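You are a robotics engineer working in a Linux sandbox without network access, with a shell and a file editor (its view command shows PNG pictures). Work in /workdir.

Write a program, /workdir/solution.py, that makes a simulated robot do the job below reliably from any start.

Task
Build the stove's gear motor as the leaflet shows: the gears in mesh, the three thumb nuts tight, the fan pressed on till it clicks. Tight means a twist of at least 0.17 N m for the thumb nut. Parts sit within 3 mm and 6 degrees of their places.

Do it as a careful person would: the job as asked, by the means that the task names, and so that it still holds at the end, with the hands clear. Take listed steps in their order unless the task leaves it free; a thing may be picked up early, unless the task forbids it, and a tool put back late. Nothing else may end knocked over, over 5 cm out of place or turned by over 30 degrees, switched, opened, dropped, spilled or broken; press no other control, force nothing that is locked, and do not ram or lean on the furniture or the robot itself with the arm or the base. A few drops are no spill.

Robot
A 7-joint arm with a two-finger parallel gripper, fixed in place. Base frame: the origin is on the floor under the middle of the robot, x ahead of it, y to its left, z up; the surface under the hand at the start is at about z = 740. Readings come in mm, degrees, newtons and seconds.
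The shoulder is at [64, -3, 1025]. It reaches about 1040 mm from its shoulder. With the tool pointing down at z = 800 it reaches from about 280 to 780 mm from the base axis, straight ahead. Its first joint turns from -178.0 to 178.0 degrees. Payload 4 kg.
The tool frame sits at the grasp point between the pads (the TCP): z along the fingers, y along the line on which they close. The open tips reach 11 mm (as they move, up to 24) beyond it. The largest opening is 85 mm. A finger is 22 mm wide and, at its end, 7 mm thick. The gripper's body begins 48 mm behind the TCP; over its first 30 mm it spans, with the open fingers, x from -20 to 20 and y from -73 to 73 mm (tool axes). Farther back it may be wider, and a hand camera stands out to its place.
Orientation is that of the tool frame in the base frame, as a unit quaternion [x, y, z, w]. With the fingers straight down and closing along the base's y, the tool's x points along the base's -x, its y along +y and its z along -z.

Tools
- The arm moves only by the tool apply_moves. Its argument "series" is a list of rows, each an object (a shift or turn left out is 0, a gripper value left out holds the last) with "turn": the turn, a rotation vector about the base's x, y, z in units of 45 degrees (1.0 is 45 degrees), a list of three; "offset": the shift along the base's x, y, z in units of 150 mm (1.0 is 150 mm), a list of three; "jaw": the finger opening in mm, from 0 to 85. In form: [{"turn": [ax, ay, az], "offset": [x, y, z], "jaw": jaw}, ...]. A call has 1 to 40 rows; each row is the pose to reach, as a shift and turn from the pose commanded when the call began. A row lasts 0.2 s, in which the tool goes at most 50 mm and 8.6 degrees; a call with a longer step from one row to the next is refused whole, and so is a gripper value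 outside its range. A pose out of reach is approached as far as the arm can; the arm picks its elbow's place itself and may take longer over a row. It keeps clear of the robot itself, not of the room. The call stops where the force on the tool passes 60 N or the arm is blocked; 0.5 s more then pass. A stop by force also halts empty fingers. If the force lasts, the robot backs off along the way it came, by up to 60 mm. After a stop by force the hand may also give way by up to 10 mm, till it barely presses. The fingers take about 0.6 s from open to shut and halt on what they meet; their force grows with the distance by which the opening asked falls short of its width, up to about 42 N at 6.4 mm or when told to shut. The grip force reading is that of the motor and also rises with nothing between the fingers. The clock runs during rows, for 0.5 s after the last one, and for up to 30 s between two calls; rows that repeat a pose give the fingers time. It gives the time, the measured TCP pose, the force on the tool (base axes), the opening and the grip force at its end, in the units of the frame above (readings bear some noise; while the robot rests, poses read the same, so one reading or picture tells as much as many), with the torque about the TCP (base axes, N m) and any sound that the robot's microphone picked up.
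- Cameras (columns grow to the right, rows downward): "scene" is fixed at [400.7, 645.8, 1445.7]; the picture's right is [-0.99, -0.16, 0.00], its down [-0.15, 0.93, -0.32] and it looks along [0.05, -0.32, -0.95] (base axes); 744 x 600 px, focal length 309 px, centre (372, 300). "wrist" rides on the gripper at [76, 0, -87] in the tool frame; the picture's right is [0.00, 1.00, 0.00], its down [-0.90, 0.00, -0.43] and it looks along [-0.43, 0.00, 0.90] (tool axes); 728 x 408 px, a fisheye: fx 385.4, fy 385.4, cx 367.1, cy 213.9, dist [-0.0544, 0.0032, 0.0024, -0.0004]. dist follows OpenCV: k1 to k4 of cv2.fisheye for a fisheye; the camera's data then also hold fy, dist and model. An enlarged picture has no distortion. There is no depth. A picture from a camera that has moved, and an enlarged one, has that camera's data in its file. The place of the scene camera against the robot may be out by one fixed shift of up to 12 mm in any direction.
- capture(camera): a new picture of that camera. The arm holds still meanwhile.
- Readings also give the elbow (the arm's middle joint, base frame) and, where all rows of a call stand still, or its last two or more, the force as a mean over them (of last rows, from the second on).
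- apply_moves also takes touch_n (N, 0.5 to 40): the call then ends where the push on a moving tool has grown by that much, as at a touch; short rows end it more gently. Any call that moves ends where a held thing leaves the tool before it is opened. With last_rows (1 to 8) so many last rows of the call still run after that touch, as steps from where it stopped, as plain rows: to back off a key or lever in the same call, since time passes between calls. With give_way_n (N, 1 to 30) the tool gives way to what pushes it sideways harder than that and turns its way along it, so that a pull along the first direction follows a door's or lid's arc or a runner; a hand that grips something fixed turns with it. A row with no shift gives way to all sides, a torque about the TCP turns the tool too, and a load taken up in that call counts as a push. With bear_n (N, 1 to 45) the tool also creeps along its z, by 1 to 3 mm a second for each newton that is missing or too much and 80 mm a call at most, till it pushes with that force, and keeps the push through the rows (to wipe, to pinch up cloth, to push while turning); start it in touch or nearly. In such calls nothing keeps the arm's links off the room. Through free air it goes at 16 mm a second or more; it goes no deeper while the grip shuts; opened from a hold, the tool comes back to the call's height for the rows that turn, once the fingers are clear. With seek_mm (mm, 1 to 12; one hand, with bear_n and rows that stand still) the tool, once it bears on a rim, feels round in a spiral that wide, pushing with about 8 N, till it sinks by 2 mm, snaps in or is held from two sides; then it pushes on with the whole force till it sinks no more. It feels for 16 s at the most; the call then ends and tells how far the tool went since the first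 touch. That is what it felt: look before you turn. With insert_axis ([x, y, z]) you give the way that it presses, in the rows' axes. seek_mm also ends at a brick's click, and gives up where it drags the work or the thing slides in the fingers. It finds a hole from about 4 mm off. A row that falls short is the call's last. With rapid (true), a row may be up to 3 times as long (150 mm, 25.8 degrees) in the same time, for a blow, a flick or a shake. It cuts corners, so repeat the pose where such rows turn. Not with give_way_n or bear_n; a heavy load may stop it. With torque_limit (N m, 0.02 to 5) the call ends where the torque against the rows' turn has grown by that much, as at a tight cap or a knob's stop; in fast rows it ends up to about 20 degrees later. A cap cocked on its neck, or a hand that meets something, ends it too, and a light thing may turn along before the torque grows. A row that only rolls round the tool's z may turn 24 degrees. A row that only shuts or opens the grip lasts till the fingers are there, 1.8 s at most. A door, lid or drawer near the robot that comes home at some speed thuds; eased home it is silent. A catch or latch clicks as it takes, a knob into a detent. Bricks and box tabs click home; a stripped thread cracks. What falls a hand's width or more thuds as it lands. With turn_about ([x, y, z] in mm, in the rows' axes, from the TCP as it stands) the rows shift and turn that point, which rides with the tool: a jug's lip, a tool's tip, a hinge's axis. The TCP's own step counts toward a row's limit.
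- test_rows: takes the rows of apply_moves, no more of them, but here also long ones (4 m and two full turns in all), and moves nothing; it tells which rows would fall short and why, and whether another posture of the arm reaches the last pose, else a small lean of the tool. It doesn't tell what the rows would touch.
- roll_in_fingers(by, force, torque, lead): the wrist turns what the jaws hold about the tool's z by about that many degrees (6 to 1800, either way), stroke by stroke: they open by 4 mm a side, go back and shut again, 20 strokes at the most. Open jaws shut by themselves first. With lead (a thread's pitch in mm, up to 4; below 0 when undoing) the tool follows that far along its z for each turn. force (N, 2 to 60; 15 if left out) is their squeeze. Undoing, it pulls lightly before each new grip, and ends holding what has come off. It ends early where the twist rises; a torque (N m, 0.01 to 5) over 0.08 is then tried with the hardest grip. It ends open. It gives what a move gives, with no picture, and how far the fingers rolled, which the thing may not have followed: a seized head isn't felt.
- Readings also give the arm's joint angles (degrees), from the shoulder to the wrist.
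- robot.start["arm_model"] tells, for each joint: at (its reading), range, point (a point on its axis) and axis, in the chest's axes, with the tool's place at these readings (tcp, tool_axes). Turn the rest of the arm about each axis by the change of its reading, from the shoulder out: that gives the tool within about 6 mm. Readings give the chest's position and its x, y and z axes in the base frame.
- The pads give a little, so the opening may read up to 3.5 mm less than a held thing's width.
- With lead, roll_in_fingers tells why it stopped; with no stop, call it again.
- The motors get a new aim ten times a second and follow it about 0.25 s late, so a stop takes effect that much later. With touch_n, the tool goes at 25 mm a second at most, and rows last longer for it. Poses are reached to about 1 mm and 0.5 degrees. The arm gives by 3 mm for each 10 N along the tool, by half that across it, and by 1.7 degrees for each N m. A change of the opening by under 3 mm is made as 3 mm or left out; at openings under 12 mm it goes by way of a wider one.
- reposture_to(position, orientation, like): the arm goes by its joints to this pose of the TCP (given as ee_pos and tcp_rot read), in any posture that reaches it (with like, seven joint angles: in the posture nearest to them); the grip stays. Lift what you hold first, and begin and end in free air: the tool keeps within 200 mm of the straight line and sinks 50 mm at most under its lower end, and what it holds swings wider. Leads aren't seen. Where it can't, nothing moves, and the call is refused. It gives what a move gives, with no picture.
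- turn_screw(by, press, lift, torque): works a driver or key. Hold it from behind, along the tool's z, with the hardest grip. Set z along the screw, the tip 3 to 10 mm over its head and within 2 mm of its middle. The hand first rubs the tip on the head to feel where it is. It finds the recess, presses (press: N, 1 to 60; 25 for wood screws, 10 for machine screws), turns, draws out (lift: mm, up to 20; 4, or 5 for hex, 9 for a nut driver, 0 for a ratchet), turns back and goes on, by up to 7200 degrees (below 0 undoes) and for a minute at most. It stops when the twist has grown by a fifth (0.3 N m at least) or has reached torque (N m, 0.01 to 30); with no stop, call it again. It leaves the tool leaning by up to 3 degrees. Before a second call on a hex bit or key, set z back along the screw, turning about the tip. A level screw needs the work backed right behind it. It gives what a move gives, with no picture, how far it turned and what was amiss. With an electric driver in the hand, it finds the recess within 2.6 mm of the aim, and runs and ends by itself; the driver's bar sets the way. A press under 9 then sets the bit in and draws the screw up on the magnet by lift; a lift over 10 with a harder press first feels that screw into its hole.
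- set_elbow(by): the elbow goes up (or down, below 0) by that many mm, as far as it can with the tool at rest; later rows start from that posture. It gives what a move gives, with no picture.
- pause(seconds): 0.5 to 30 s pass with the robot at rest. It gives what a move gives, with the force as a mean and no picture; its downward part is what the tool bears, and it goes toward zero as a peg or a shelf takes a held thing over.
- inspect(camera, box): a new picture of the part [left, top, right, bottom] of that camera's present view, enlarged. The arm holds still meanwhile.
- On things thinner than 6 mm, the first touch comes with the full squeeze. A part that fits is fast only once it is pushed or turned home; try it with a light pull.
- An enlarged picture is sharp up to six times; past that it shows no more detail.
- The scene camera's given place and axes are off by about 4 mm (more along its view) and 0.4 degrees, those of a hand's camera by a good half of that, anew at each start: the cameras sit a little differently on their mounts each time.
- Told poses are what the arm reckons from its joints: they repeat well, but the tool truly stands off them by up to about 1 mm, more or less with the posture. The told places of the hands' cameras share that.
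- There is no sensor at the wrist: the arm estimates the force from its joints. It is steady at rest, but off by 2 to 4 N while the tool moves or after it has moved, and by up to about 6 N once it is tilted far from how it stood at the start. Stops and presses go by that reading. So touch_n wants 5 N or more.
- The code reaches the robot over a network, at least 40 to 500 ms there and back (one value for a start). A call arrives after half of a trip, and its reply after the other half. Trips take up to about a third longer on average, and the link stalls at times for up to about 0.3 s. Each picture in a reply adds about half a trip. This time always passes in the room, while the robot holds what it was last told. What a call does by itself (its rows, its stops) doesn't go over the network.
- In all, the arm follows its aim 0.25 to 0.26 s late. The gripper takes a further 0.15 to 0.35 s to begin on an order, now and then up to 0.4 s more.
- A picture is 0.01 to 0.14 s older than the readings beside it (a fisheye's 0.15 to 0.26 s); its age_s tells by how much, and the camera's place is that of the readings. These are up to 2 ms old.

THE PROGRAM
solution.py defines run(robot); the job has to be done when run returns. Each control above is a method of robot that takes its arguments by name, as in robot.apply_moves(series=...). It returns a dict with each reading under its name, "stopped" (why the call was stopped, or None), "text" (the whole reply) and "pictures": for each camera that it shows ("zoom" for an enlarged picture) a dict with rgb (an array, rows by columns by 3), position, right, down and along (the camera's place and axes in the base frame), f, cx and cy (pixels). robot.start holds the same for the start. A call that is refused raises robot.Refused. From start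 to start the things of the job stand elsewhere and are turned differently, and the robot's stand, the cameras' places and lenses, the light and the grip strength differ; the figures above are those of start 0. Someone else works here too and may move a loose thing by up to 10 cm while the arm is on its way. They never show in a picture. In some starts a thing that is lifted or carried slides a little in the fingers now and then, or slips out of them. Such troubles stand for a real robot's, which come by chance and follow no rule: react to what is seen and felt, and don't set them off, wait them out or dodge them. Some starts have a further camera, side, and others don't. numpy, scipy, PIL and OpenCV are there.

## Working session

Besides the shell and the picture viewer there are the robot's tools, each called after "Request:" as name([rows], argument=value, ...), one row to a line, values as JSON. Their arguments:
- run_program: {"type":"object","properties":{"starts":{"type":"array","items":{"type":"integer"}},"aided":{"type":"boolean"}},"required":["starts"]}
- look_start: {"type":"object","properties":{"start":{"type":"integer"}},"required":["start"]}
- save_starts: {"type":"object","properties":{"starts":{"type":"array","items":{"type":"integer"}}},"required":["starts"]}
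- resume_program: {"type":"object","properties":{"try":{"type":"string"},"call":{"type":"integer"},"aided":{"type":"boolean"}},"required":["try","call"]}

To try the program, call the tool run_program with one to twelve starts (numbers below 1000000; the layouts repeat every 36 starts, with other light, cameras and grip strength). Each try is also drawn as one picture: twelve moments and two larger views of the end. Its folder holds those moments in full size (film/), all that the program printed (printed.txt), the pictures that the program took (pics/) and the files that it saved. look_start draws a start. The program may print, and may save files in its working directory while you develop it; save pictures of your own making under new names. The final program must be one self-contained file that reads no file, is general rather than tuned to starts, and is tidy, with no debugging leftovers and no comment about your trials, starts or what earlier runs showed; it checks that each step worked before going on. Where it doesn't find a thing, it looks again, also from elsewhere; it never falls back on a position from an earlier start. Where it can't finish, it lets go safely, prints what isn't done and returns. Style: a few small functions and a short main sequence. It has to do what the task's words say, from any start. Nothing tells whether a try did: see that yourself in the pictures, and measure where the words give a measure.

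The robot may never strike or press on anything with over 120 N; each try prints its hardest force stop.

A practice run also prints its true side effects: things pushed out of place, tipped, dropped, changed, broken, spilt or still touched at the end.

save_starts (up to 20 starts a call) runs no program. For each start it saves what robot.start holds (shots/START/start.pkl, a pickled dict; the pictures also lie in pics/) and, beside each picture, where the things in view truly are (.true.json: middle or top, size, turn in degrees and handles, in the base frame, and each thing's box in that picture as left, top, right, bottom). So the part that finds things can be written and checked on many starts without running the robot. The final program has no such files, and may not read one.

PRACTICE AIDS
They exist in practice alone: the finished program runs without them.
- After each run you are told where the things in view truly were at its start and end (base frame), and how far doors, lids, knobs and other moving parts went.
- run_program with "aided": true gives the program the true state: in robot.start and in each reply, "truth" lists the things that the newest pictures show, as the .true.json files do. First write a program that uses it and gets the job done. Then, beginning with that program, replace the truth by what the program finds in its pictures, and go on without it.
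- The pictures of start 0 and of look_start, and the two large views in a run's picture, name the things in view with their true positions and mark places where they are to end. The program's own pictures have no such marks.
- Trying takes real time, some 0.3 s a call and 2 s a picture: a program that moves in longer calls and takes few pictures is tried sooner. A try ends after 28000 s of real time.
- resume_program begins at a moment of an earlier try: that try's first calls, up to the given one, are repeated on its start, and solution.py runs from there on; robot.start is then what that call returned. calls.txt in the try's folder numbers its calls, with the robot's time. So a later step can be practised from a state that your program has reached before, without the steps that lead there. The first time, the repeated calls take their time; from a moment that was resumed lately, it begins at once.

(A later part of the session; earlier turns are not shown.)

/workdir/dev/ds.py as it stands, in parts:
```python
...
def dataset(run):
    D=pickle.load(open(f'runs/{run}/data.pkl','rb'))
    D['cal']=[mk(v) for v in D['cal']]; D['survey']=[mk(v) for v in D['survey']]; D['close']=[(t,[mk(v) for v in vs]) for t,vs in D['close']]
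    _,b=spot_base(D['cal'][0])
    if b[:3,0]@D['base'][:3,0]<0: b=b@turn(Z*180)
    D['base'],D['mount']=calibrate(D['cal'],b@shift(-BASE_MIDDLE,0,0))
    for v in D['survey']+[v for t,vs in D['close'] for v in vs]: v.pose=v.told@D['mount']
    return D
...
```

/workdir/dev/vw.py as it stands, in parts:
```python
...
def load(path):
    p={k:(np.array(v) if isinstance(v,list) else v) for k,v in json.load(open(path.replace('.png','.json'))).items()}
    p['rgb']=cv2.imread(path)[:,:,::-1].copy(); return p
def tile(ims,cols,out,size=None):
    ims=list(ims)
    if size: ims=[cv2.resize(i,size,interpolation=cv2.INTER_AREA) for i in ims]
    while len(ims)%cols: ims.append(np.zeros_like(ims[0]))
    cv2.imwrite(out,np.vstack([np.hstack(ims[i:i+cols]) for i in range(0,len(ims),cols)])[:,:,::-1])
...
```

```bash
cd /workdir; cat src/10_math.py src/20_shape.py src/30_models.py src/40_view.py
```

```text
import itertools

import cv2
import numpy as np
from numpy.lib.stride_tricks import sliding_window_view
from scipy import ndimage
from scipy.spatial.transform import Rotation

# ---------------------------------------------------------------- frames (mm, degrees)

X, Y, Z = np.eye(3)
TABLE = 740.0


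def unit(v):
    return v / np.maximum(np.linalg.norm(v, axis=-1, keepdims=True), 1e-12)


def frame(rot=np.eye(3), at=(0, 0, 0)):
    pose = np.eye(4)
    pose[:3, :3], pose[:3, 3] = rot, at
    return pose


def shift(x, y, z):
    return frame(at=(x, y, z))


def turn(rotvec):
    return frame(cv2.Rodrigues(np.radians(np.asarray(rotvec, float)))[0])


def inverse(pose):
    return frame(pose[:3, :3].T, -pose[:3, :3].T @ pose[:3, 3])


def carry(pose, points):
    return np.asarray(points, float) @ pose[:3, :3].T + pose[:3, 3]


def moved(pose, by):
    return shift(*by) @ pose


def nudged(pose, x):
    """The pose shifted by x[:3] and turned by x[3:6] along its own axes."""
    return pose @ frame(turn(x[3:6])[:3, :3], x[:3])


def turn_between(a, b):
    """The rotation vector, in the outer frame, that takes pose a's axes to pose b's."""
    return Rotation.from_matrix(b[:3, :3] @ a[:3, :3].T).as_rotvec(degrees=True)


def angle(a, b):
    return np.degrees(np.arccos(np.clip(unit(a) @ unit(b), -1, 1)))


def angle_about(a, b, axis):
    return np.degrees(np.arctan2(np.cross(a, b) @ axis, a @ b - (a @ axis) * (b @ axis)))


def swing(a, b):
    """The least turn that takes direction a to direction b."""
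    axis = np.cross(a, b)
    if np.linalg.norm(axis) < 1e-9:
        axis = np.cross(a, X if abs(a[0]) < 0.9 else Y)
    return turn(unit(axis) * angle(a, b))


def heading(azimuth, elevation=0.0):
    a, e = np.radians([azimuth, elevation])
    return np.array([np.cos(a) * np.cos(e), np.sin(a) * np.cos(e), np.sin(e)])


def bearing(v):
    return np.degrees(np.arctan2(v[1], v[0]))


# ---------------------------------------------------------------- shapes

class Shape:
    """Upright rods (x, y, radius, foot, top) and blocks (x0, x1, y0, y1, z0, z1) with their edges.

    rings (x, y, radius, z) and paths (lists of corners) are further edges on them;
    cores are rods that hide what is behind them but show no clean edge themselves.
    """

    def __init__(self, rods=(), blocks=(), rings=(), paths=(), cores=(), pitch=1.5):
        self.pitch = pitch
        self.shafts = np.array(rods, float).reshape(-1, 5)
        self.rods = np.array([*rods, *cores], float).reshape(-1, 5)
        self.blocks = np.array(blocks, float).reshape(-1, 3, 2)
        rims = [(x, y, r, z) for x, y, r, *ends in rods for z in ends]
        lines = [pair for path in paths for pair in zip(path, path[1:])]
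        for block in self.blocks:
            corners = np.array(list(itertools.product(*block)))
            lines += [(a, b) for a, b in itertools.combinations(corners, 2) if (a != b).sum() == 1]
        pieces = [self.ring(*ring) for ring in [*rims, *rings]] + [self.line(*pair) for pair in lines]
        self.points, self.tangents = map(np.vstack, zip(*pieces))

    def ring(self, x, y, r, z):
        a = np.linspace(0, 2 * np.pi, max(12, int(2 * np.pi * r / self.pitch)), endpoint=False)
        c, s = np.cos(a), np.sin(a)
        return np.c_[x + r * c, y + r * s, z + 0 * a], np.c_[-s, c, 0 * a]

    def line(self, a, b):
        a, b = np.asarray(a, float), np.asarray(b, float)
        n = max(1, int(np.linalg.norm(b - a) / self.pitch))
        return a + np.outer((np.arange(n) + 0.5) / n, b - a), np.tile(unit(b - a), (n, 1))

    def hides(self, points, eye, skin=-0.15):
        """Which points have one of the solids, grown by skin, between them and the eye."""
        p, d = points[:, None], (eye - points)[:, None] + 1e-9
        a, b = (self.blocks[..., 0] - skin - p) / d, (self.blocks[..., 1] + skin - p) / d
        by_block = np.minimum(a, b).max(2).clip(0) < np.maximum(a, b).min(2).clip(None, 1)
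        q, flat = p[..., :2] - self.rods[:, :2], (d[..., :2] ** 2).sum(2)
        mid = -(q * d[..., :2]).sum(2) / flat
        half = np.sqrt((mid ** 2 - ((q ** 2).sum(2) - (self.rods[:, 2] + skin) ** 2) / flat).clip(0))
        a, b = (self.rods[:, 3] - skin - p[..., 2]) / d[..., 2], (self.rods[:, 4] + skin - p[..., 2]) / d[..., 2]
        enter = np.maximum(mid - half, np.minimum(a, b)).clip(0)
        leave = np.minimum(mid + half, np.maximum(a, b)).clip(None, 1)
        return by_block.any(1) | (enter < leave).any(1)

    def edges(self, eye, every=1):
        """The edge points that show from the eye, with their tangents."""
        pieces = [(self.points, self.tangents)]
        for x, y, r, foot, top in self.shafts:
            away = np.hypot(eye[0] - x, eye[1] - y)
            if away > 1.5 * r:
                for side in (-1, 1):
                    a = np.arctan2(eye[1] - y, eye[0] - x) + side * np.arccos(r / away)
                    xy = (x + r * np.cos(a), y + r * np.sin(a))
                    pieces.append(self.line((*xy, foot), (*xy, top)))
        points, tangents = (np.vstack(piece)[::every] for piece in zip(*pieces))
        shown = ~self.hides(points, eye)
        return points[shown], tangents[shown]


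# ---------------------------------------------------------------- the things

PLATE = TABLE + 22
STUDS = [(-44, 0, 67), (105, 44, 102), (105, -44, 102)]
BASE = Shape(
    rods=[(0, 0, 12.8, 0, 9.1), (36, 0, 5.8, 0, 15.3), (72, 0, 5.8, 0, 24.3), (36, 0, 2.85, 15.3, 56.6),
          (72, 0, 2.85, 24.3, 56.6), *[(x, y, 2.85, 0, top - 0.7) for x, y, top in STUDS]],
    blocks=[(-57.4, 129.8, -55.6, 55.6, -5, 0)],
    rings=[(0, 0, 9.4, 9.1), *[(x, y, 5.6, 2.4) for x in (-46, 65.6) for y in (-46, 46)]], pitch=2)
BASE_MIDDLE = 36.0


# ---------------------------------------------------------------- pictures and edge fitting

class View:
    """An undistorted picture, the place of its camera and the things (shape, pose) known to be in the way."""

    def __init__(self, picture, mount=np.eye(4), screens=()):
        axes = np.column_stack([picture[name] for name in ("right", "down", "along")])
        self.told = frame(Rotation.from_matrix(axes).as_matrix(), picture["position"])
        self.pose = self.told @ mount
        self.f, self.centre = picture["f"], np.array([picture["cx"], picture["cy"]]) - 0.5
        self.rgb, self.screens, self.blurs = np.ascontiguousarray(picture["rgb"]), list(screens), {}

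    @property
    def eye(self):
        return self.pose[:3, 3]

    def project(self, points):
        local = (points - self.eye) @ self.pose[:3, :3]
        return self.centre + self.f * local[..., :2] / np.maximum(local[..., 2:], 1)

    def scale(self, point):
        """Pixels to the millimetre at that point."""
        return self.f / max((point - self.eye) @ self.pose[:3, 2], 1)

    def shows(self, points, margin=3):
        uv = self.project(points)
        seen = ((uv > margin) & (uv < np.array(self.rgb.shape[1::-1]) - margin)).all(-1)
        for shape, pose in self.screens:
            back = inverse(pose)
            seen &= ~shape.hides(carry(back, points), carry(back, self.eye), 0.3)
        return seen

    def tones(self, blur):
        level = max(0, round(2 * np.log2(blur / 0.8)))
        if level not in self.blurs:
            self.blurs[level] = cv2.GaussianBlur(np.sqrt((self.rgb + np.float32(8)) / 263), (0, 0), 0.8 * 2 ** (level / 2))
        return self.blurs[level]

    def outline(self, shape, pose, every=1):
        """The shape's edge points that show (in its own frame), their pixels and their normals."""
        points, tangents = shape.edges(carry(inverse(pose), self.eye), every)
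        seen = self.shows(carry(pose, points))
        points, tangents = points[seen], tangents[seen]
        uv = self.project(carry(pose, points))
        along = unit(self.project(carry(pose, points + 0.1 * tangents)) - uv)
        return points, uv, along[:, ::-1] * (1, -1)

    def snap(self, uv, normals, reach):
        """How far along each normal (pixels, within reach) the picture's edge lies, and how clear it is (0 to 1)."""
        if not len(uv):
            return np.zeros(0), np.zeros(0)
        step, ticks = max(0.5, reach / 8), np.arange(-10, 11)
        span = max(step, 1.0)
        grid = (uv[:, None, None] + normals[:, None, None] * (ticks * step)[:, None, None]
                + (normals[:, ::-1] * (1, -1))[:, None, None] * np.array([-1.5, 0, 1.5])[:, None] * span)
        taps = cv2.remap(self.tones(0.8 * span), grid.reshape(len(uv), -1, 2).astype(np.float32), None,
                         cv2.INTER_LINEAR, borderMode=cv2.BORDER_REPLICATE)
        profile = taps.reshape(len(uv), len(ticks), 3, 3).mean(2)
        slope = np.linalg.norm(profile[:, 2:] - profile[:, :-2], axis=2) * span / step
        before, peak, after = slope[:, :-2], slope[:, 1:-1], slope[:, 2:]
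        clear = peak ** 2 / (peak ** 2 + 0.05 ** 2) * ((peak >= before) & (peak > after))
        best = (clear * peak ** 0.25 * np.exp(-0.5 * (ticks[2:-2] * step / (0.7 * reach)) ** 2)).argmax(1)
        before, peak, after, clear = (a[np.arange(len(uv)), best] for a in (before, peak, after, clear))
        between = 0.5 * (after - before) / np.maximum(2 * peak - before - after, 1e-6)
        return (ticks[2:-2][best] + between.clip(-0.5, 0.5)) * step, clear


def adjust(pairs, place, spread, reaches, x=None):
    """The parameters x that lay each (view, shape) of pairs, at the poses place(x), on its picture's edges.

    spread tells how far each parameter may be from zero; reaches, how far (mm) to look for edges in each round.
    """
    spread = np.asarray(spread, float)
    x = np.zeros(len(spread)) if x is None else x
    for reach in reaches:
        found = []
        for (view, shape), pose in zip(pairs, place(x)):
            points, uv, normals = view.outline(shape, pose, 1 if reach < 1.5 else 2)
            scale = view.scale(pose[:3, 3])
            off, clear = view.snap(uv, normals, max(reach * scale, 1.5))
            found.append((view, points, normals / scale, ((uv * normals).sum(1) + off) / scale, clear))

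        def misses(x):
            return np.concatenate([(view.project(carry(pose, points)) * normals).sum(1) - aim
                                   for (view, points, normals, aim, _), pose in zip(found, place(x))])

        miss, clear = misses(x), np.concatenate([f[4] for f in found])
        slopes = np.column_stack([(misses(x + d) - miss) / 0.01 for d in 0.01 * np.eye(len(x))])
        change = np.zeros(len(x))
        for width in (0.6 * reach, 0.35 * reach, 0.25 * reach):
            weight = clear / (1 + ((miss + slopes @ change) / width) ** 2) ** 2 / (0.4 + 0.5 * reach) ** 2
            change = -np.linalg.solve(slopes.T * weight @ slopes + np.diag(spread ** -2.0),
                                      slopes.T * weight @ miss + x / spread ** 2)
        x = x + change
    return x


def agreement(views, shape, pose, within=0.45):
    """The share of the shape's edges that the pictures bear out."""
    marks = []
    for view in views:
        _, uv, normals = view.outline(shape, pose)
        slack = max(within * view.scale(pose[:3, 3]), 1.0)
        off, clear = view.snap(uv, normals, 2.5 * slack)
        marks.append(clear * np.exp(-0.5 * (off / slack) ** 4))
    marks = np.concatenate(marks)
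    return marks.sum() / (len(marks) + 10)


def refine(views, shape, pose, reaches=(3, 2, 1.5, 1, 0.7, 0.5), spread=(10, 10, 10, 15, 15, 15)):
    return nudged(pose, adjust([(view, shape) for view in views],
                               lambda x: [nudged(pose, x)] * len(views), spread, reaches))


def facing(view, point, mm, half):
    """The view as a camera would have it that looks straight at the point, with mm to the pixel, 2 * half across."""
    rot = (swing(view.pose[:3, 2], point - view.eye) @ view.pose)[:3, :3]
    f = np.linalg.norm(point - view.eye) / mm
    source = np.array([[view.f, 0, view.centre[0]], [0, view.f, view.centre[1]], [0, 0, 1]])
    warp = source @ view.pose[:3, :3].T @ rot @ np.linalg.inv([[f, 0, half], [0, f, half], [0, 0, 1]])
    smooth = cv2.GaussianBlur(view.rgb, (0, 0), max(0.3, 0.4 * mm * view.scale(point)))
    rgb = cv2.warpPerspective(smooth, warp, (2 * half, 2 * half), flags=cv2.INTER_LINEAR | cv2.WARP_INVERSE_MAP,
                              borderMode=cv2.BORDER_REPLICATE)
    return View(dict(right=rot[:, 0], down=rot[:, 1], along=rot[:, 2], position=view.eye, f=f,
                     cx=half + 0.5, cy=half + 0.5, rgb=rgb))


def edge_layers(view):
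    """How clear an edge there is in each of eight directions, at half the picture's size."""
    dx, dy = (cv2.Sobel(view.tones(0.8), -1, *order) / 4 for order in ((1, 0), (0, 1)))
    cross, odd = 2 * (dx * dy).sum(2), (dx * dx - dy * dy).sum(2)
    power, direction = np.hypot(cross, odd), np.arctan2(cross, odd)
    clear = power / (power + 0.06 ** 2)
    layers = np.array([cv2.GaussianBlur(cv2.dilate(clear * np.cos(direction - k * np.pi / 4).clip(0) ** 2, np.ones((3, 3))),
                                        (0, 0), 1.3)[::2, ::2] for k in range(8)], np.float32)
    return layers - 0.6 * layers.mean(0)


def search(views, kind, around, radius, attitudes, keep=6):
    """The likeliest rough poses of a thing of that kind, in one of the attitudes, at rest within radius of the point."""
    cell = kind.size / 36
    slide, margin = int((radius + 25) / cell), int(0.62 * kind.size / cell) + 2
    across = np.arange(-radius, radius + 0.1, cell)
    heights = np.arange(TABLE, TABLE + 30 + kind.size / 2, 1.5 * cell)
    spots = np.stack(np.meshgrid(heights, around[0] + across, around[1] + across, indexing="ij")[::-1], -1)[..., [1, 0, 2]]
    patches = []
    for view in views:
        patch = facing(view, around, cell / 2, 2 * (slide + margin))
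        layers = np.concatenate([edge_layers(patch), kind.tint(patch.rgb)[None, ::2, ::2]])
        cells = np.rint((patch.project(spots) - patch.centre) / 2 + slide).astype(int).clip(0, 2 * slide - 1)
        patches.append((patch, sliding_window_view(layers, (2 * slide, 2 * slide), (1, 2)), cells[..., 1] * 2 * slide + cells[..., 0]))
    found = []
    for attitude in attitudes:
        pose = shift(*around) @ attitude @ shift(*-kind.middle)
        feet = heights - around[2] + carry(pose, kind.hull)[:, 2].min() - TABLE
        levels = np.flatnonzero((feet > kind.rests[0] - cell) & (feet < kind.rests[1] + cell))
        total = np.zeros((len(levels), len(across), len(across)), np.float32)
        for patch, windows, cells in patches:
            _, uv, normals = patch.outline(kind.sketch, pose)
            bins = np.rint(np.arctan2(normals[:, 1], normals[:, 0]) * 8 / np.pi).astype(int) % 8
            u, v = (np.rint(uv / 2).astype(int) - slide).clip(0, 2 * margin).T
            score = windows[bins, v, u].sum(0) / (len(uv) + 5)
            u, v = (np.rint(patch.project(carry(pose, kind.flesh)) / 2).astype(int) - slide).clip(0, 2 * margin).T
            total += (score + 0.4 * windows[8, v, u].mean(0)).ravel()[cells[levels]]
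        if total.size:
            level, i, j = np.unravel_index(total.argmax(), total.shape)
            found.append((total.max(), moved(pose, spots[levels[level], i, j] - around)))
    best = []
    for _, pose in sorted(found, key=lambda f: -f[0]):
        if len(best) < keep and all(kind.apart(pose, other) > 3.5 * cell for other in best):
            best.append(pose)
    return best
```

```bash
cd /workdir; cat src/50_spot.py src/60_arm.py dev/d1.py dev/kinds0.py dev/ds.py
```

```text
# ---------------------------------------------------------------- finding the base

def plan_view(view, image, origin, size, step, height):
    """The image laid flat at that height: size (x, y) cells from the origin frame's corner. Also where it shows."""
    grid = np.stack(np.meshgrid(np.arange(size[0]) * step, np.arange(size[1]) * step, [0.0], indexing="ij"), -1)[:, :, 0]
    points = carry(origin, grid)
    points[..., 2] = height
    seen = view.shows(points.reshape(-1, 3)).reshape(size)
    return cv2.remap(image, view.project(points).astype(np.float32), None, cv2.INTER_LINEAR) * seen, seen


def spot_base(view):
    """Roughly where a green plate in a wooden frame lies, and how well the picture bears that out."""
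    r, g, b = np.moveaxis(cv2.GaussianBlur(view.rgb, (0, 0), 0.8) + np.float32(6), 2, 0)
    green, wood = (g > 1.08 * r) & (g > b), (r > g) & (g > 1.05 * b) | (r > 250)
    corner, step, best = shift(-400, -1000, 0), 4, (0, None)
    green, wood = (plan_view(view, mask.astype(np.float32), corner, (350, 500), step, PLATE)[0] for mask in (green, wood))
    offsets = np.stack(np.meshgrid(*[np.arange(-34, 35) * step] * 2, indexing="ij"), -1)
    for yaw in range(0, 180, 4):
        along, across = np.moveaxis(abs(offsets @ turn(Z * yaw)[:2, :2]), 2, 0)
        inner, outer = (along < 92) & (across < 54), (along < 116) & (across < 72)
        inside, around = (cv2.filter2D(image, -1, (kernel / kernel.sum()).astype(np.float32))
                          for image, kernel in ((green, inner), (wood, outer & ~inner)))
        score = inside * around
        i, j = np.unravel_index(score.argmax(), score.shape)
        if score[i, j] > best[0]:
            middle = carry(corner, (i * step, j * step, PLATE))
            best = score[i, j], shift(*middle) @ turn(Z * yaw)
    return best


def calibrate(views, base):
    """The base's pose and the hand camera's true seat on its mount, from pictures taken all round the base."""
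    def place(x):
        return [view.pose @ inverse(moved(nudged(view.told, x[6:12]), play)) @ nudged(base, x[:6])
                for view, play in zip(views, x[12:].reshape(-1, 3))]

    spread = [8, 8, 1, 0.15, 0.15, 4, 2.5, 2.5, 2.5, 0.25, 0.25, 0.25] + [0.3] * (3 * len(views))
    x = adjust([(view, BASE) for view in views], place, spread, (7, 6, 5, 4, 3, 2.5, 2, 1.5, 1, 1, 0.7, 0.5, 0.5))
    mount = nudged(np.eye(4), x[6:12])
    for view in views:
        view.pose = view.told @ mount
    return nudged(base, x[:6]), mount


# ---------------------------------------------------------------- the arm

SHOULDER, UPPER_ARM, FOREARM, HAND = np.array([60.0, 0, 1025]), 420.8, 314.4, 309.5
REACH = 724
TOOL_DOWN = turn(X * 180)
CAMERA = frame(np.column_stack([Y, np.cross(unit(np.array([-0.431, 0, 0.9024])), Y), unit(np.array([-0.431, 0, 0.9024]))]),
               (76, 0, -87))


class Trouble(Exception):
    """A step did not work."""


def finger_tip(jaw):
    return np.sqrt(57 ** 2 - (jaw / 2 - 5.2) ** 2) - 32.4


def fingers(jaw):
    """Blocks round the two fingers at that opening, in the tool frame."""
    y, tip = jaw / 2, finger_tip(jaw)
    one = np.array([(-11, 11, y, y + 8, tip - 8, tip), (-11, 11, y, y + 13, tip - 40, tip - 8),
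                    (-17, 17, y, y + 32, tip - 58, tip - 40), (-20, 20, 0, 42 + y * 0.8, -118, tip - 56)])
    return np.vstack([one, one[:, [0, 1, 3, 2, 4, 5]] * (1, 1, -1, -1, 1, 1)])


def posture(pose):
    """The joint angles, elbow up, that reach a pose with ease, or None."""
    z = pose[:3, 2]
    wrist = pose[:3, 3] - HAND * z - SHOULDER
    span = np.linalg.norm(wrist)
    if not 275 < span < REACH + 0.1 or np.hypot(*wrist[:2]) < 170:
        return None
    azimuth = bearing(wrist)
    bend = np.arccos((span ** 2 - UPPER_ARM ** 2 - FOREARM ** 2) / (2 * UPPER_ARM * FOREARM))
    lean = angle(wrist, Z) - np.degrees(np.arctan2(FOREARM * np.sin(bend), UPPER_ARM + FOREARM * np.cos(bend)))
    forearm = heading(azimuth, 90 - lean - np.degrees(bend))
    hinge = unit(np.cross(forearm, z))
    joints = np.array([azimuth, lean, 0, np.degrees(bend), angle_about(heading(azimuth + 90), hinge, -forearm),
                       angle(forearm, z), angle_about(hinge, -pose[:3, 1], -z)])
    return joints if 14 < joints[5] < 112 and abs(joints[4]) < 100 and abs(joints[6]) < 160 else None


def to_swept(pose, roll):
    """A pose as the wrist's bearing, radius and height, the tool's lean and its twist (the one nearest to roll)."""
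    wrist = pose[:3, 3] - HAND * pose[:3, 2] - SHOULDER
    local = turn(-Z * bearing(wrist)) @ pose
    lean = swing(-Z, local[:3, 2])
    twist = bearing((inverse(lean) @ local)[:3, 0])
    return np.array([bearing(wrist), np.hypot(*wrist[:2]), wrist[2], *turn_between(np.eye(4), lean)[:2],
                     roll + (twist - roll + 180) % 360 - 180])


def from_swept(s):
    radius = min(s[1], np.sqrt(REACH ** 2 - s[2] ** 2))
    pose = turn(Z * s[0]) @ turn((s[3], s[4], 0)) @ turn(Z * s[5]) @ TOOL_DOWN
    return moved(pose, SHOULDER + heading(s[0]) * radius + Z * s[2] + HAND * pose[:3, 2])


def between(a, b, share):
    pose = turn(turn_between(a, b) * share) @ a
    pose[:3, 3] = a[:3, 3] + share * (b[:3, 3] - a[:3, 3])
    return pose


def paced(path, mm, degrees):
    """Poses along the path, at most so far apart, that ease in and out."""
    cost = [max(np.linalg.norm(b[:3, 3] - a[:3, 3]) / mm, np.linalg.norm(turn_between(a, b)) / degrees) + 1e-6
            for a, b in zip(path, path[1:])]
    marks = np.r_[0, np.cumsum(cost)]
    steps = np.r_[0.3, 0.7, np.ones(int(max(0, np.ceil(marks[-1] - 2)))), 0.7, 0.3] if marks[-1] > 0.5 else np.ones(1)
    places = np.interp(np.cumsum(steps) / steps.sum() * marks[-1], marks, np.arange(len(path)))
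    return [between(path[i], path[i + 1], p - i) for p in places for i in [min(int(p), len(path) - 2)]]


class Arm:
    """The robot's controls in terms of poses, with the latest readings."""

    def __init__(self, robot):
        self.robot, self.reply, self.mount = robot, robot.start, np.eye(4)
        self.lens = robot.start["pictures"]["wrist"]

    @property
    def pose(self):
        return frame(Rotation.from_quat(self.reply["tcp_rot"]).as_matrix(), self.reply["ee_pos"])

    @property
    def jaw(self):
        return self.reply["grip_width"]

    def call(self, control, **arguments):
        self.reply = getattr(self.robot, control)(**arguments)
        return self.reply

    def rows(self, poses, jaw=None, **options):
        """Goes through the poses, one to a row. Tells why it stopped early, if it did."""
        for first in range(0, len(poses), 40):
            now = self.pose
            series = [{"offset": ((pose[:3, 3] - now[:3, 3]) / 150).tolist(), "turn": (turn_between(now, pose) / 45).tolist(),
                       **({} if jaw is None else {"jaw": float(np.clip(jaw, 0, 85))})} for pose in poses[first:first + 40]]
            if self.call("apply_moves", series=series, **options)["stopped"]:
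                return self.reply["stopped"]
        return None

    def go(self, *path, mm=40, degrees=7.5, **options):
        return self.rows(paced([self.pose, *path], mm, degrees), **options)

    def trim(self, goal, within=0.35):
        """Takes up the play in the joints."""
        for _ in range(4):
            if np.linalg.norm(goal[:3, 3] - self.pose[:3, 3]) < within:
                break
            self.rows([goal] * 2)

    def travel(self, goal, lift_needed, jaw=None):
        """Up, round the shoulder and down to the goal; lift_needed(pose) tells how much too low a pose is."""
        joints = posture(goal)
        if joints is None:
            raise Trouble("a pose is out of reach")
        start, end = to_swept(self.pose, self.reply["joint angles"][6]), to_swept(goal, joints[6])
        swept = np.linspace(start, end, 25)
        for _ in range(2):
            lifts = [max(0.0, lift_needed(from_swept(s))) for s in swept]
            swept[:, 2] += ndimage.uniform_filter1d(ndimage.maximum_filter1d(lifts, 5), 3)
        path = [from_swept(s) for s in (*np.linspace(start, swept[0], 4)[1:], *swept[1:], *np.linspace(swept[-1], end, 4)[1:])]
        stopped = self.go(*path, jaw=jaw)
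        if stopped or np.linalg.norm(self.pose[:3, 3] - goal[:3, 3]) > 8:
            raise Trouble(f"the arm did not get there ({stopped})")
        self.trim(goal, 1.0)

    def picture(self, point, half, screens=()):
        """An enlarged hand-camera picture of what lies within half (mm) of the point."""
        local = carry(inverse(self.pose @ CAMERA), point)
        slant = np.radians(angle(local, Z))
        centre = (self.lens["cx"], self.lens["cy"]) + self.lens["f"] * slant * (1 + self.lens["dist"][0] * slant ** 2) * unit(local[:2])
        size = np.array(self.lens["rgb"].shape[1::-1])
        radius = min(self.lens["f"] * np.arctan(half / np.linalg.norm(local)), size[1] / 2)
        centre = centre.clip(radius, size - radius)
        box = [int(v) for v in (*(centre - radius), *(centre + radius))]
        view = View(self.robot.inspect(camera="wrist", box=box)["pictures"]["zoom"], self.mount, screens)
        view.tool = self.pose
        view.screens.append((Shape(blocks=fingers(self.jaw), pitch=50), self.pose))
        return view


def viewpoint(point, direction, distance, rolls=(0, 25, -25, 50, -50, 80, -80, 120, -120, 180)):
    """Reachable tool poses from which the hand camera, that far away in that direction, looks at the point."""
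    flat = unit((point - SHOULDER) * (1, 1, 0)) if direction[2] > 0.99 else unit(direction * (1, 1, 0))
    right = unit(np.cross(flat, Z))
    camera = frame(np.column_stack([right, np.cross(-direction, right), -direction]), point + direction * distance)
    poses = (camera @ turn(Z * roll) @ inverse(CAMERA) for roll in rolls)
    return [pose for pose in poses if posture(pose) is not None]

import pickle
def low(pose): return 925+ (0 if np.hypot(*(pose[:2,3]-(60,0)))<620 else 60)-pose[2,3]
def run(robot):
    arm=Arm(robot); data={'truth':robot.start['truth'],'survey':[],'close':[],'cal':[]}
    sc=View(robot.start['pictures']['scene'])
    score,base=spot_base(sc)
    if carry(inverse(base),SHOULDER)[1]>0: base=base@turn(Z*180)
    mid=base[:3,3]; az=bearing(mid-SHOULDER)
    home=moved(turn(Z*az)@TOOL_DOWN,SHOULDER*(1,1,0)+heading(az)*430+Z*1040)
    arm.call('reposture_to',position=home[:3,3].tolist(),orientation=Rotation.from_matrix(home[:3,:3]).as_quat().tolist(),like=posture(home).tolist())
    if SOLID:
        C=sc.eye; a=bearing(C-SHOULDER); r=np.hypot(*(C-SHOULDER)[:2]); z=C[2]-260
        P=lambda a:moved(turn(Z*a)@TOOL_DOWN,SHOULDER*(1,1,0)+heading(a)*r+Z*z)
        arm.travel(P(a-20),low); print(arm.go(P(a),mm=8,touch_n=8),arm.reply['ee_pos'],C,arm.reply['wrist_force']); arm.travel(home,low)
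    for d,el,dist in ((0,72,310),(100,55,300),(-100,55,300),(165,50,300)):
        for pose in viewpoint(mid+Z*30,heading(az+d,el),dist)[:1]:
            arm.travel(pose,low); data['cal'].append(arm.picture(mid+Z*30,115))
    for x in (-400,-135,135,400):
        for k in range(12):
            p=carry(base,(x*(1-.03*k),-60-12*k,-20)); poses=viewpoint(p,Z,400,(0,20,-20))
            if poses: break
        else: print('none',x); continue
        eye=p+Z*400
        pose=[q for q in viewpoint(p,Z,400,range(-60,61,5))]; pose=min(pose,key=lambda q:abs(q[:3,1]@base[:3,1]))
        arm.travel(pose,low)
        for tx in (-400,-135,135,400):
            if abs(tx-x)<300 and (tx==x or abs(x)<200 or abs(tx)<200):
                for ty in (-135,95):
                    data['survey'].append(arm.picture(carry(base,(tx,ty,-10)),165))
    if CLOSE:
        for t in sorted(robot.start['truth'],key=lambda t:bearing(t['centre'])):
            if 'board' in t['name']: continue
            c=np.array(t['centre']); a=bearing(c-SHOULDER); vs=[]
            for d,el in ((0,70),(110,42),(-110,42),(180,30)):
                for pose in [q for q in viewpoint(c,heading(a+d,el),260) if carry(inverse(base),q[:3,3])[1]<150 and q[2,3]>835][:1]:
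                    try: arm.travel(pose,low); vs.append(arm.picture(c,max(t['size'])*.6+8))
                    except Trouble as e: print(e,t['name'],d,arm.reply['joint angles'],posture(pose))
            data['close'].append((t,vs))
    def plain(v):
        d=dict(v.__dict__); d['screens']=None; d['rgb']=cv2.imencode('.png',v.rgb)[1]; d['blurs']={}; return d
    data['cal']=[plain(v) for v in data['cal']]; data['survey']=[plain(v) for v in data['survey']]; data['close']=[(t,[plain(v) for v in vs]) for t,vs in data['close']]; data['base']=base
    pickle.dump(data,open('data.pkl','wb')); print(arm.reply['time'],arm.reply['joint angles'])
def attitudes(spin,tilts=(0,180),step=12):
    out=[]
    for tilt in np.arange(tilts[0],tilts[1]+.1,step):
        for az in np.linspace(0,360,max(1,round(360*np.sin(np.radians(tilt))/step)),endpoint=False):
            out+=[turn(heading(az)*tilt)@turn(Z*yaw) for yaw in np.arange(0,max(spin,1),step)]
    return out
class Kind:
    def __init__(s,spec,spin=0):
        s.shape=Shape(**spec); p=s.shape.points; s.hull=p; s.middle=(p.min(0)+p.max(0))/2
        if not spin: s.middle[:2]=0
        s.hull=np.vstack([p,[0,0,0]]); s.size=2*np.linalg.norm(p-s.middle,axis=1).max(); s.sketch=Shape(**spec,pitch=s.size/14); s.spin=spin; s.rests=(0,26); s.flesh=p[:1]
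    def tint(s,rgb): return np.zeros(rgb.shape[:2],np.float32)
    def apart(s,a,b):
        d=np.linalg.norm(carry(a,s.middle)-carry(b,s.middle))+np.linalg.norm(a[:3,2]-b[:3,2])*s.size/2
        if s.spin: d+=np.radians(abs((angle_about(a[:3,0],b[:3,0],a[:3,2])+s.spin/2)%s.spin-s.spin/2))*s.size/2
        return d
def fanpaths(d):
    return [carry(turn(Z*60*k),[(d.r0,d.y0,d.z0),(d.xa,d.ya,d.za),(d.xb,d.yb,d.zb),(d.r0,d.y1,d.z1)]) for k in range(6)]
M={
'flanged bush':(lambda d:dict(rods=[(0,0,d.r0,0,d.z1),(0,0,d.r1,d.z1,d.h)],rings=[(0,0,d.rb,d.h2)]),dict(r0=9,r1=12,z1=7,h=14.7,h2=15,rb=7.3),0),
'output gear':(lambda d:dict(rods=[(0,0,d.rs,d.z1,d.h)],cores=[(0,0,25,13,d.z1)],rings=[(0,0,d.rr,d.z1),(0,0,d.re,d.z1),(0,0,d.rt,d.ht)]),dict(rs=6,z1=21,h=79,rr=25,re=19.5,rt=3.8,ht=81),0),
'brass gear':(lambda d:dict(rods=[(0,0,d.rs,d.z1,d.h)],cores=[(0,0,25,9,d.z1)],rings=[(0,0,d.rr,d.z1),(0,0,d.re,d.z1),(0,0,d.rb,d.h)]),dict(rs=7,z1=17,h=36,rr=25,re=19.5,rb=3.8),0),
'nylon gear':(lambda d:dict(rods=[(0,0,d.rs,d.z1,d.h)],cores=[(0,0,23,9,d.z1)],rings=[(0,0,d.rr,d.z1),(0,0,d.re,d.z1),(0,0,d.rb,d.h)]),dict(rs=7,z1=17,h=27,rr=23.5,re=18,rb=3.5),0),
'spacer sleeve':(lambda d:dict(rods=[(0,0,d.r,0,d.h)],rings=[(0,0,d.rb,d.h2),]),dict(r=8,h=50.6,h2=50,rb=3.7),0),
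'thumb nut':(lambda d:dict(rods=[(0,0,d.r0,0,d.z1),(0,0,d.r1,d.z1,d.h)],rings=[(0,0,d.rb,d.h2)]),dict(r0=8,r1=12.5,z1=5,h=14.3,h2=14.3,rb=3.3),0),
'motor rotor':(lambda d:dict(rods=[(0,0,d.rt,d.z5,d.h),(0,0,d.rs,d.z4,d.z5),(0,0,d.r,d.z3,d.z4),(0,0,d.r,d.z1,d.z2),(0,0,d.rb,d.z0,d.z1)],cores=[(0,0,11,28,34),(0,0,5,0,20)]),dict(rt=3,h=79,z5=69,rs=4,z4=51,z3=33.5,r=13,z2=28,z1=24.5,z0=19,rb=10.5),0),
'top plate':(lambda d:dict(blocks=[(d.x0,d.x1,-d.w,d.w,0,d.t),(d.x1,d.x2,-d.W,d.W,0,d.t),(d.x1,d.x2,d.a,d.b,d.t,d.t2),(d.x1,d.x2,-d.b,-d.a,d.t,d.t2)],rods=[(105,s*22,d.rp,d.t2,d.hp) for s in(1,-1)],
   rings=[(x,y,d.rh,d.t) for x,y in((-44,0),(36,0),(72,0),(105,44),(105,-44))]+[(0,0,d.ro,d.t),(105,0,d.rr,d.t)]),dict(x0=-56,x1=88,x2=129,w=17,W=55,t=8,t2=14,a=18,b=26,rp=2.5,hp=21,rh=3.7,ro=6.7,rr=11),360),
'motor coil':(lambda d:dict(blocks=[(d.x0,d.x1,-d.w,d.w,0,d.t),(d.x1,d.x2,d.a,d.w,0,d.t),(d.x1,d.x2,-d.w,-d.a,0,d.t),(d.f0,d.f1,d.b,d.a,d.g0,d.g1),(d.f0,d.f1,-d.a,-d.b,d.g0,d.g1)],cores=[(35,-6,10,-2,22),(35,6,10,-2,22)],
   rings=[(0,0,d.rr,d.t),(0,22,d.rh,d.t),(0,-22,d.rh,d.t)]),dict(x0=-20,x1=20,x2=41,w=29,t=20,a=16,b=14.5,f0=22,f1=48,g0=-5,g1=25,rr=14.2,rh=3.2),360),
'bearing bridge':(lambda d:dict(blocks=[(-d.w,d.w,-d.l,d.l,d.z0,d.z1)],rods=[(0,44,d.rl,0,d.z0),(0,-44,d.rl,0,d.z0),(0,0,d.rb,d.z1,d.z2)],rings=[(0,44,d.rh,d.z1),(0,-44,d.rh,d.z1),(0,0,d.ri,d.z2)]),dict(w=10,l=53,z0=28,z1=36,z2=39,rl=8,rb=8.5,rh=3.8,ri=4.7),180),
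'cooling fan':(lambda d:dict(rods=[(0,0,d.r,d.zh,d.h)],cores=[(0,0,8,0,10)],paths=fanpaths(d)),dict(r=8,zh=11,h=19.5,r0=8,y0=-.5,y1=.5,z0=6,z1=6,xa=22,ya=-8.5,za=6,xb=22,yb=8.5,zb=6),60)}
def spec(n): return M[n][0](type('D',(),M[n][1]))
exec(open('dev/cal.py').read())
for f in sorted(glob.glob('src/[3-6]*.py')): exec(open(f).read())
import pickle,time
def mk(d):
    v=View.__new__(View); v.__dict__.update(d); v.rgb=cv2.imdecode(d['rgb'],1); v.blurs={}; v.screens=[(Shape(blocks=fingers(85),pitch=50),v.tool)]; return v
def dataset(run):
    D=pickle.load(open(f'runs/{run}/data.pkl','rb'))
    D['cal']=[mk(v) for v in D['cal']]; D['survey']=[mk(v) for v in D['survey']]; D['close']=[(t,[mk(v) for v in vs]) for t,vs in D['close']]
    _,b=spot_base(D['cal'][0])
    if b[:3,0]@D['base'][:3,0]<0: b=b@turn(Z*180)
    D['base'],D['mount']=calibrate(D['cal'],b@shift(-BASE_MIDDLE,0,0))
    for v in D['survey']+[v for t,vs in D['close'] for v in vs]: v.pose=v.told@D['mount']
    return D
def pic(v): return dict(position=v.eye,right=v.pose[:3,0],down=v.pose[:3,1],along=v.pose[:3,2],f=v.f,cx=v.centre[0]+.5,cy=v.centre[1]+.5,rgb=v.rgb)
```

```bash
cd /workdir; cat dev/cal.py dev/vw.py dev/mont.py; ls shots/24 shots/24/pics; cat shots/24/pics/000_scene.true.json | head -c 2500; ls runs/010_start24/pics | wc -l; ls runs/005_start7/pics
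```

```text
"fit model dimensions"
import sys; sys.path.insert(0,'dev')
from vw import *
for f in ('10_math','20_shape','40_view'): exec(open(f'src/{f}.py').read())
class Frozen(Shape):
    counts=None
    def __init__(s,counts=None,**k):
        s.counts=counts if counts is not None else []; s.rec=counts is None; s.i=0
        super().__init__(**k); s.i0=s.i
    def n(s,n):
        if s.rec: s.counts.append(n)
        else: n=s.counts[s.i]
        s.i+=1; return n
    def ring(s,x,y,r,z):
        a=np.linspace(0,2*np.pi,s.n(max(12,int(2*np.pi*r/s.pitch))),endpoint=False); c,si=np.cos(a),np.sin(a)
        return np.c_[x+r*c,y+r*si,z+0*a],np.c_[-si,c,0*a]
    def line(s,a,b):
        a,b=np.asarray(a,float),np.asarray(b,float); n=s.n(max(1,int(np.linalg.norm(b-a)/s.pitch)))
        return a+np.outer((np.arange(n)+.5)/n,b-a),np.tile(unit(b-a),(n,1))
    def every(s,eye):
        s.i=s.i0
        if s.rec: del s.counts[s.i0:]
        pieces=[(s.points,s.tangents)]
        for x,y,r,foot,top in s.shafts:
            away=max(np.hypot(eye[0]-x,eye[1]-y),1.5*r)
            for side in(-1,1):
                a=np.arctan2(eye[1]-y,eye[0]-x)+side*np.arccos(r/away); xy=(x+r*np.cos(a),y+r*np.sin(a))
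                pieces.append(s.line((*xy,foot),(*xy,top)))
        return [np.vstack(p) for p in zip(*pieces)]
def draw(view,shape,pose,col=(0,255,0),im=None,crop=None):
    im=view.rgb.copy() if im is None else im
    _,uv,n=view.outline(shape,pose)
    for p in uv: cv2.circle(im,(int(p[0]*16),int(p[1]*16)),20,col,-1,cv2.LINE_AA,4)
    if crop and len(uv):
        c=(uv.min(0)+uv.max(0))/2; h=(uv.max(0)-uv.min(0)).max()*0.55+6; s=crop/(2*h)
        im=cv2.warpAffine(im,np.array([[s,0,crop/2-s*c[0]],[0,s,crop/2-s*c[1]]]),(crop,crop),flags=cv2.INTER_AREA if s<1 else cv2.INTER_LINEAR)
    elif crop: im=np.zeros((crop,crop,3),'u1')
    return im
def fitdims(views,make,dims,pose,reaches=(3,2.5,2,1.5,1.5,1,1,.7,.7,.5,.5,.4,.4),mount_sd=(2,2,2,.2,.2,.2),view_sd=.4,dim_sd=3,pose_sd=(10,10,10,5,5,5),pitch=1.0,mount=np.eye(4)):
    names=list(dims); d0=np.array([dims[n] for n in names],float); nd=len(names); nv=len(views)
    sd=np.r_[[dim_sd]*nd,pose_sd,mount_sd,[view_sd]*(3*nv)]; x=np.zeros(len(sd))
    def setcams(x):
        for i,v in enumerate(views): v.pose=shift(*x[nd+12+3*i:nd+15+3*i])@nudged(v.told@mount,x[nd+6:nd+12])
    def mk(x,c=None): return Frozen(c,pitch=pitch,**make(type('D',(),dict(zip(names,d0+x[:nd])))))
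    for reach in reaches:
        setcams(x); sh=mk(x); P=nudged(pose,x[nd:nd+6]); F=[]
        for v in views:
            eye=carry(inverse(P),v.eye); p,t=sh.every(eye); ok=~sh.hides(p,eye)&v.shows(carry(P,p))
            uv=v.project(carry(P,p[ok])); n=unit(v.project(carry(P,p[ok]+.1*t[ok]))-uv)[:,::-1]*(1,-1); sc=v.scale(P[:3,3])
            off,cl=v.snap(uv,n,max(1.5,reach*sc)); F.append((v,ok,n/sc,((uv*n).sum(1)+off)/sc,cl))
        def res(x):
            setcams(x); s=mk(x,sh.counts); P=nudged(pose,x[nd:nd+6])
            return np.concatenate([(v.project(carry(P,s.every(carry(inverse(P),v.eye))[0][ok]))*n).sum(1)-aim for v,ok,n,aim,_ in F])
        r=res(x); cl=np.concatenate([f[4] for f in F]); J=np.column_stack([(res(x+d)-r)/.01 for d in .01*np.eye(len(x))]); ch=0*x
        for w_ in (.6,.35,.25):
            w=cl/(1+((r+J@ch)/(w_*reach))**2)**2/(.4+.5*reach)**2; H=J.T*w@J+np.diag(sd**-2.); ch=-np.linalg.solve(H,J.T*w@r+x/sd**2)
        x=x+ch
    setcams(x); P=nudged(pose,x[nd:nd+6]); e=np.sqrt(np.diag(np.linalg.inv(H)))
    print(', '.join(f'{n}={v:.2f}({s:.2f})' for n,v,s in zip(names,d0+x[:nd],e)))
    sh=mk(x); sh=Shape(pitch=1.5,**make(type('D',(),dict(zip(names,d0+x[:nd])))))
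    print(' pose',np.round(P[:3,3],1),'tilt',round(angle(P[:3,2],Z),2),'yaw',round(bearing(P[:3,0]),1),'mount',np.round(x[nd+6:nd+12],2),'agree',[float(round(agreement([v],sh,P),2)) for v in views])
    return sh,P,nudged(mount,x[nd+6:nd+12])
def views_of(run,ids): return [View(load(f'runs/{run}/pics/{i:03d}_zoom.png')) for i in ids]
"dev helpers: load pictures, draw"
import json,glob,sys,os
import numpy as np, cv2
def load(path):
    p={k:(np.array(v) if isinstance(v,list) else v) for k,v in json.load(open(path.replace('.png','.json'))).items()}
    p['rgb']=cv2.imread(path)[:,:,::-1].copy(); return p
def tile(ims,cols,out,size=None):
    ims=list(ims)
    if size: ims=[cv2.resize(i,size,interpolation=cv2.INTER_AREA) for i in ims]
    while len(ims)%cols: ims.append(np.zeros_like(ims[0]))
    cv2.imwrite(out,np.vstack([np.hstack(ims[i:i+cols]) for i in range(0,len(ims),cols)])[:,:,::-1])
def ortho(pic,origin,ex,ey,half,scale=8,grid=5):
    "rectify picture on plane origin+ex*u+ey*v; half=(hu,hv) mm"
    u=np.arange(-half[0]*scale,half[0]*scale+1)/scale; v=np.arange(half[1]*scale,-half[1]*scale-1,-1)/scale
    P=np.array(origin)+u[None,:,None]*np.array(ex)+v[:,None,None]*np.array(ey)-pic['position']
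    z=P@pic['along']; mx=pic['cx']+pic['f']*(P@pic['right'])/z-0.5; my=pic['cy']+pic['f']*(P@pic['down'])/z-0.5
    im=cv2.remap(pic['rgb'],mx.astype('f4'),my.astype('f4'),cv2.INTER_LINEAR)
    if grid:
        o=im.copy()
        for k in np.arange(-1000,1000,grid):
            if abs(k)<=half[0]:
                x=int(round((k+half[0])*scale)); cv2.line(o,(x,0),(x,o.shape[0]),(0,160,255),1)
                if k%(2*grid)==0: cv2.putText(im,str(k),(x+1,10),0,0.35,(255,0,255),1);cv2.putText(o,str(k),(x+1,10),0,0.35,(255,0,255),1)
            if abs(k)<=half[1]:
                y=int(round((half[1]-k)*scale)); cv2.line(o,(0,y),(o.shape[1],y),(0,160,255),1)
                if k%(2*grid)==0: cv2.putText(im,str(k),(1,y-1),0,0.35,(255,0,255),1);cv2.putText(o,str(k),(1,y-1),0,0.35,(255,0,255),1)
        im=cv2.addWeighted(im,0.65,o,0.35,0)
    return im
import sys,cv2,numpy as np
out,cols=sys.argv[1],int(sys.argv[2]); sc=float(sys.argv[3])
ims=[cv2.imread(f) for f in sys.argv[4:]]
h,w=ims[0].shape[:2]; h,w=int(h*sc),int(w*sc)
ims=[cv2.putText(cv2.resize(i,(w,h),interpolation=cv2.INTER_AREA),f.split('/')[-1][:14],(3,12),0,0.4,(255,0,255),1) for i,f in zip(ims,sys.argv[4:])]
while len(ims)%cols: ims.append(np.zeros_like(ims[0]))
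cv2.imwrite(out,np.vstack([np.hstack(ims[i:i+cols]) for i in range(0,len(ims),cols)]))
shots/24:
pics
start.pkl

shots/24/pics:
000_scene.json
000_scene.png
000_scene.true.json
000_wrist.json
000_wrist.png
000_wrist.true.json
{"time_s": 0.0, "things": [{"name": "flanged bush", "centre": [266.0, 580.0, 759.0], "size": [24.0, 24.0, 15.0], "yaw": -11.0, "tilt": 0, "foot_top_z": [752.0, 767.0], "box": [258, 407, 272, 421]}, {"name": "output gear", "centre": [172.0, 330.0, 781.0], "size": [57.0, 57.0, 81.0], "yaw": -56.0, "tilt": 0, "foot_top_z": [740.0, 821.0], "box": [380, 354, 406, 382]}, {"name": "brass gear", "centre": [561.0, 371.0, 758.0], "size": [57.0, 57.0, 36.0], "yaw": -82.0, "tilt": 0, "foot_top_z": [740.0, 776.0], "box": [276, 268, 297, 285]}, {"name": "nylon gear", "centre": [108.0, 397.0, 753.0], "size": [54.0, 54.0, 27.0], "yaw": 142.0, "tilt": 0, "foot_top_z": [740.0, 767.0], "box": [377, 401, 404, 430]}, {"name": "spacer sleeve", "centre": [344.0, 250.0, 765.0], "size": [16.0, 16.0, 51.0], "yaw": 77.0, "tilt": 0, "foot_top_z": [740.0, 791.0], "box": [366, 290, 373, 307]}, {"name": "spacer sleeve", "centre": [80.0, 502.0, 765.0], "size": [16.0, 16.0, 51.0], "yaw": -137.0, "tilt": 0, "foot_top_z": [740.0, 791.0], "box": [352, 464, 362, 476]}, {"name": "spacer sleeve", "centre": [286.0, 348.0, 765.0], "size": [16.0, 16.0, 51.0], "yaw": -120.0, "tilt": 0, "foot_top_z": [740.0, 791.0], "box": [350, 328, 358, 344]}, {"name": "motor rotor", "centre": [288.0, 201.0, 780.0], "size": [26.0, 26.0, 80.0], "yaw": 102.0, "tilt": 0, "foot_top_z": [740.0, 820.0], "box": [394, 287, 405, 310]}, {"name": "top plate", "centre": [686.0, 172.0, 775.0], "size": [186.0, 110.0, 22.0], "yaw": -45.0, "tilt": 0, "foot_top_z": [764.0, 786.0], "box": [307, 203, 341, 242]}, {"name": "motor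 coil", "centre": [489.0, 105.0, 769.0], "size": [68.0, 58.0, 30.0], "yaw": -68.0, "tilt": 6, "foot_top_z": [751.0, 786.0], "box": [361, 232, 388, 256]}, {"name": "bearing bridge", "centre": [389.0, 164.0, 759.0], "size": [20.0, 106.0, 39.0], "yaw": 31.0, "tilt": 0, "foot_top_z": [740.0, 779.0], "box": [373, 256, 392, 292]}, {"name": "thumb nut", "centre": [776.0, -73.0, 747.0], "size": [25.0, 25.0, 15.0], "yaw": -145.0, "tilt": 0, "foot_top_z": [740.0, 755.0], "box": [358, 186, 364, 193]}, {"name": "thumb nut", "centre": [524.0, 181.0, 747.0], "size": [25.0, 25.0, 15.0], "yaw": 107.0, "tilt": 0, "foot_top_z": [740.0, 755.0], "box": [344, 249, 353, 258]}, {"name": "thumb nut", "centre": [771.0, 226.0, 747.0], "size": [25.0, 25.0, 15.0], "yaw": 90.0, "tilt": 0, "foot_top_z": [740.0, 755.0], "box": [290, 217, 298, 225]}, {"name": "cooling fan", "centre": [578.0, -69.0, 750.0], "size": [45.0, 47.0, 20.0], "yaw": 142
000_scene.json
000_scene.png
000_wrist.json
000_wrist.png
003_wrist.json
003_wrist.png
004_zoom.json
004_zoom.png
005_zoom.json
005_zoom.png
006_zoom.json
006_zoom.png
007_zoom.json
007_zoom.png
008_zoom.json
008_zoom.png
009_zoom.json
009_zoom.png
010_zoom.json
010_zoom.png
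011_zoom.json
011_zoom.png
012_zoom.json
012_zoom.png
014_wrist.json
014_wrist.png
015_zoom.json
015_zoom.png
018_wrist.json
018_wrist.png
019_zoom.json
019_zoom.png
021_wrist.json
021_wrist.png
022_zoom.json
022_zoom.png
```

View /workdir/start0/pics/000_wrist.png

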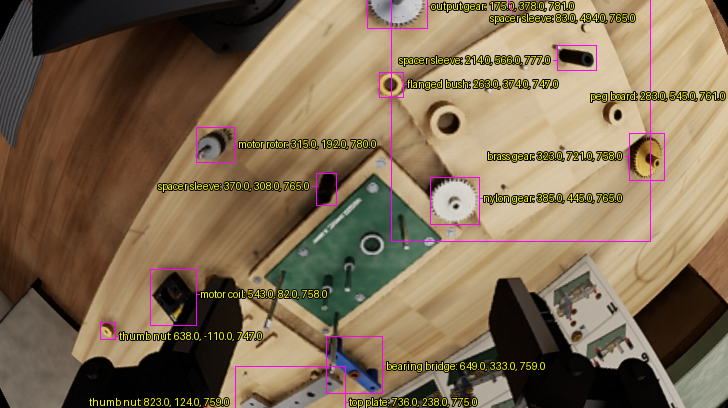

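```bash
cd /workdir; cat > dev/t3.py <<'E'
exec(open('dev/ds.py').read())
D=dataset('010_start24')
print(len(D['survey']),D['base'])
tile([v.rgb for v in D['survey'][:12]],4,'view/a.png',(400,400))
E
python dev/t3.py; python - <<'E'
import json
t=json.load(open('/workdir/shots/24/pics/000_scene.true.json'))
print(t.keys())
for x in t['things'][14:]: print(x)
E
```

```text
20 [[ 7.03515454e-01  7.10679855e-01  3.87511022e-04  4.35413726e+02]
 [-7.10679721e-01  7.03515560e-01 -4.37249068e-04  3.56852028e+02]
 [-5.83364137e-04  3.22152515e-05  9.99999829e-01  7.62239691e+02]
 [ 0.00000000e+00  0.00000000e+00  0.00000000e+00  1.00000000e+00]]
dict_keys(['time_s', 'things'])
{'name': 'cooling fan', 'centre': [578.0, -69.0, 750.0], 'size': [45.0, 47.0, 20.0], 'yaw': 18.0, 'tilt': 0, 'foot_top_z': [740.0, 760.0], 'box': [390, 209, 402, 219]}
```

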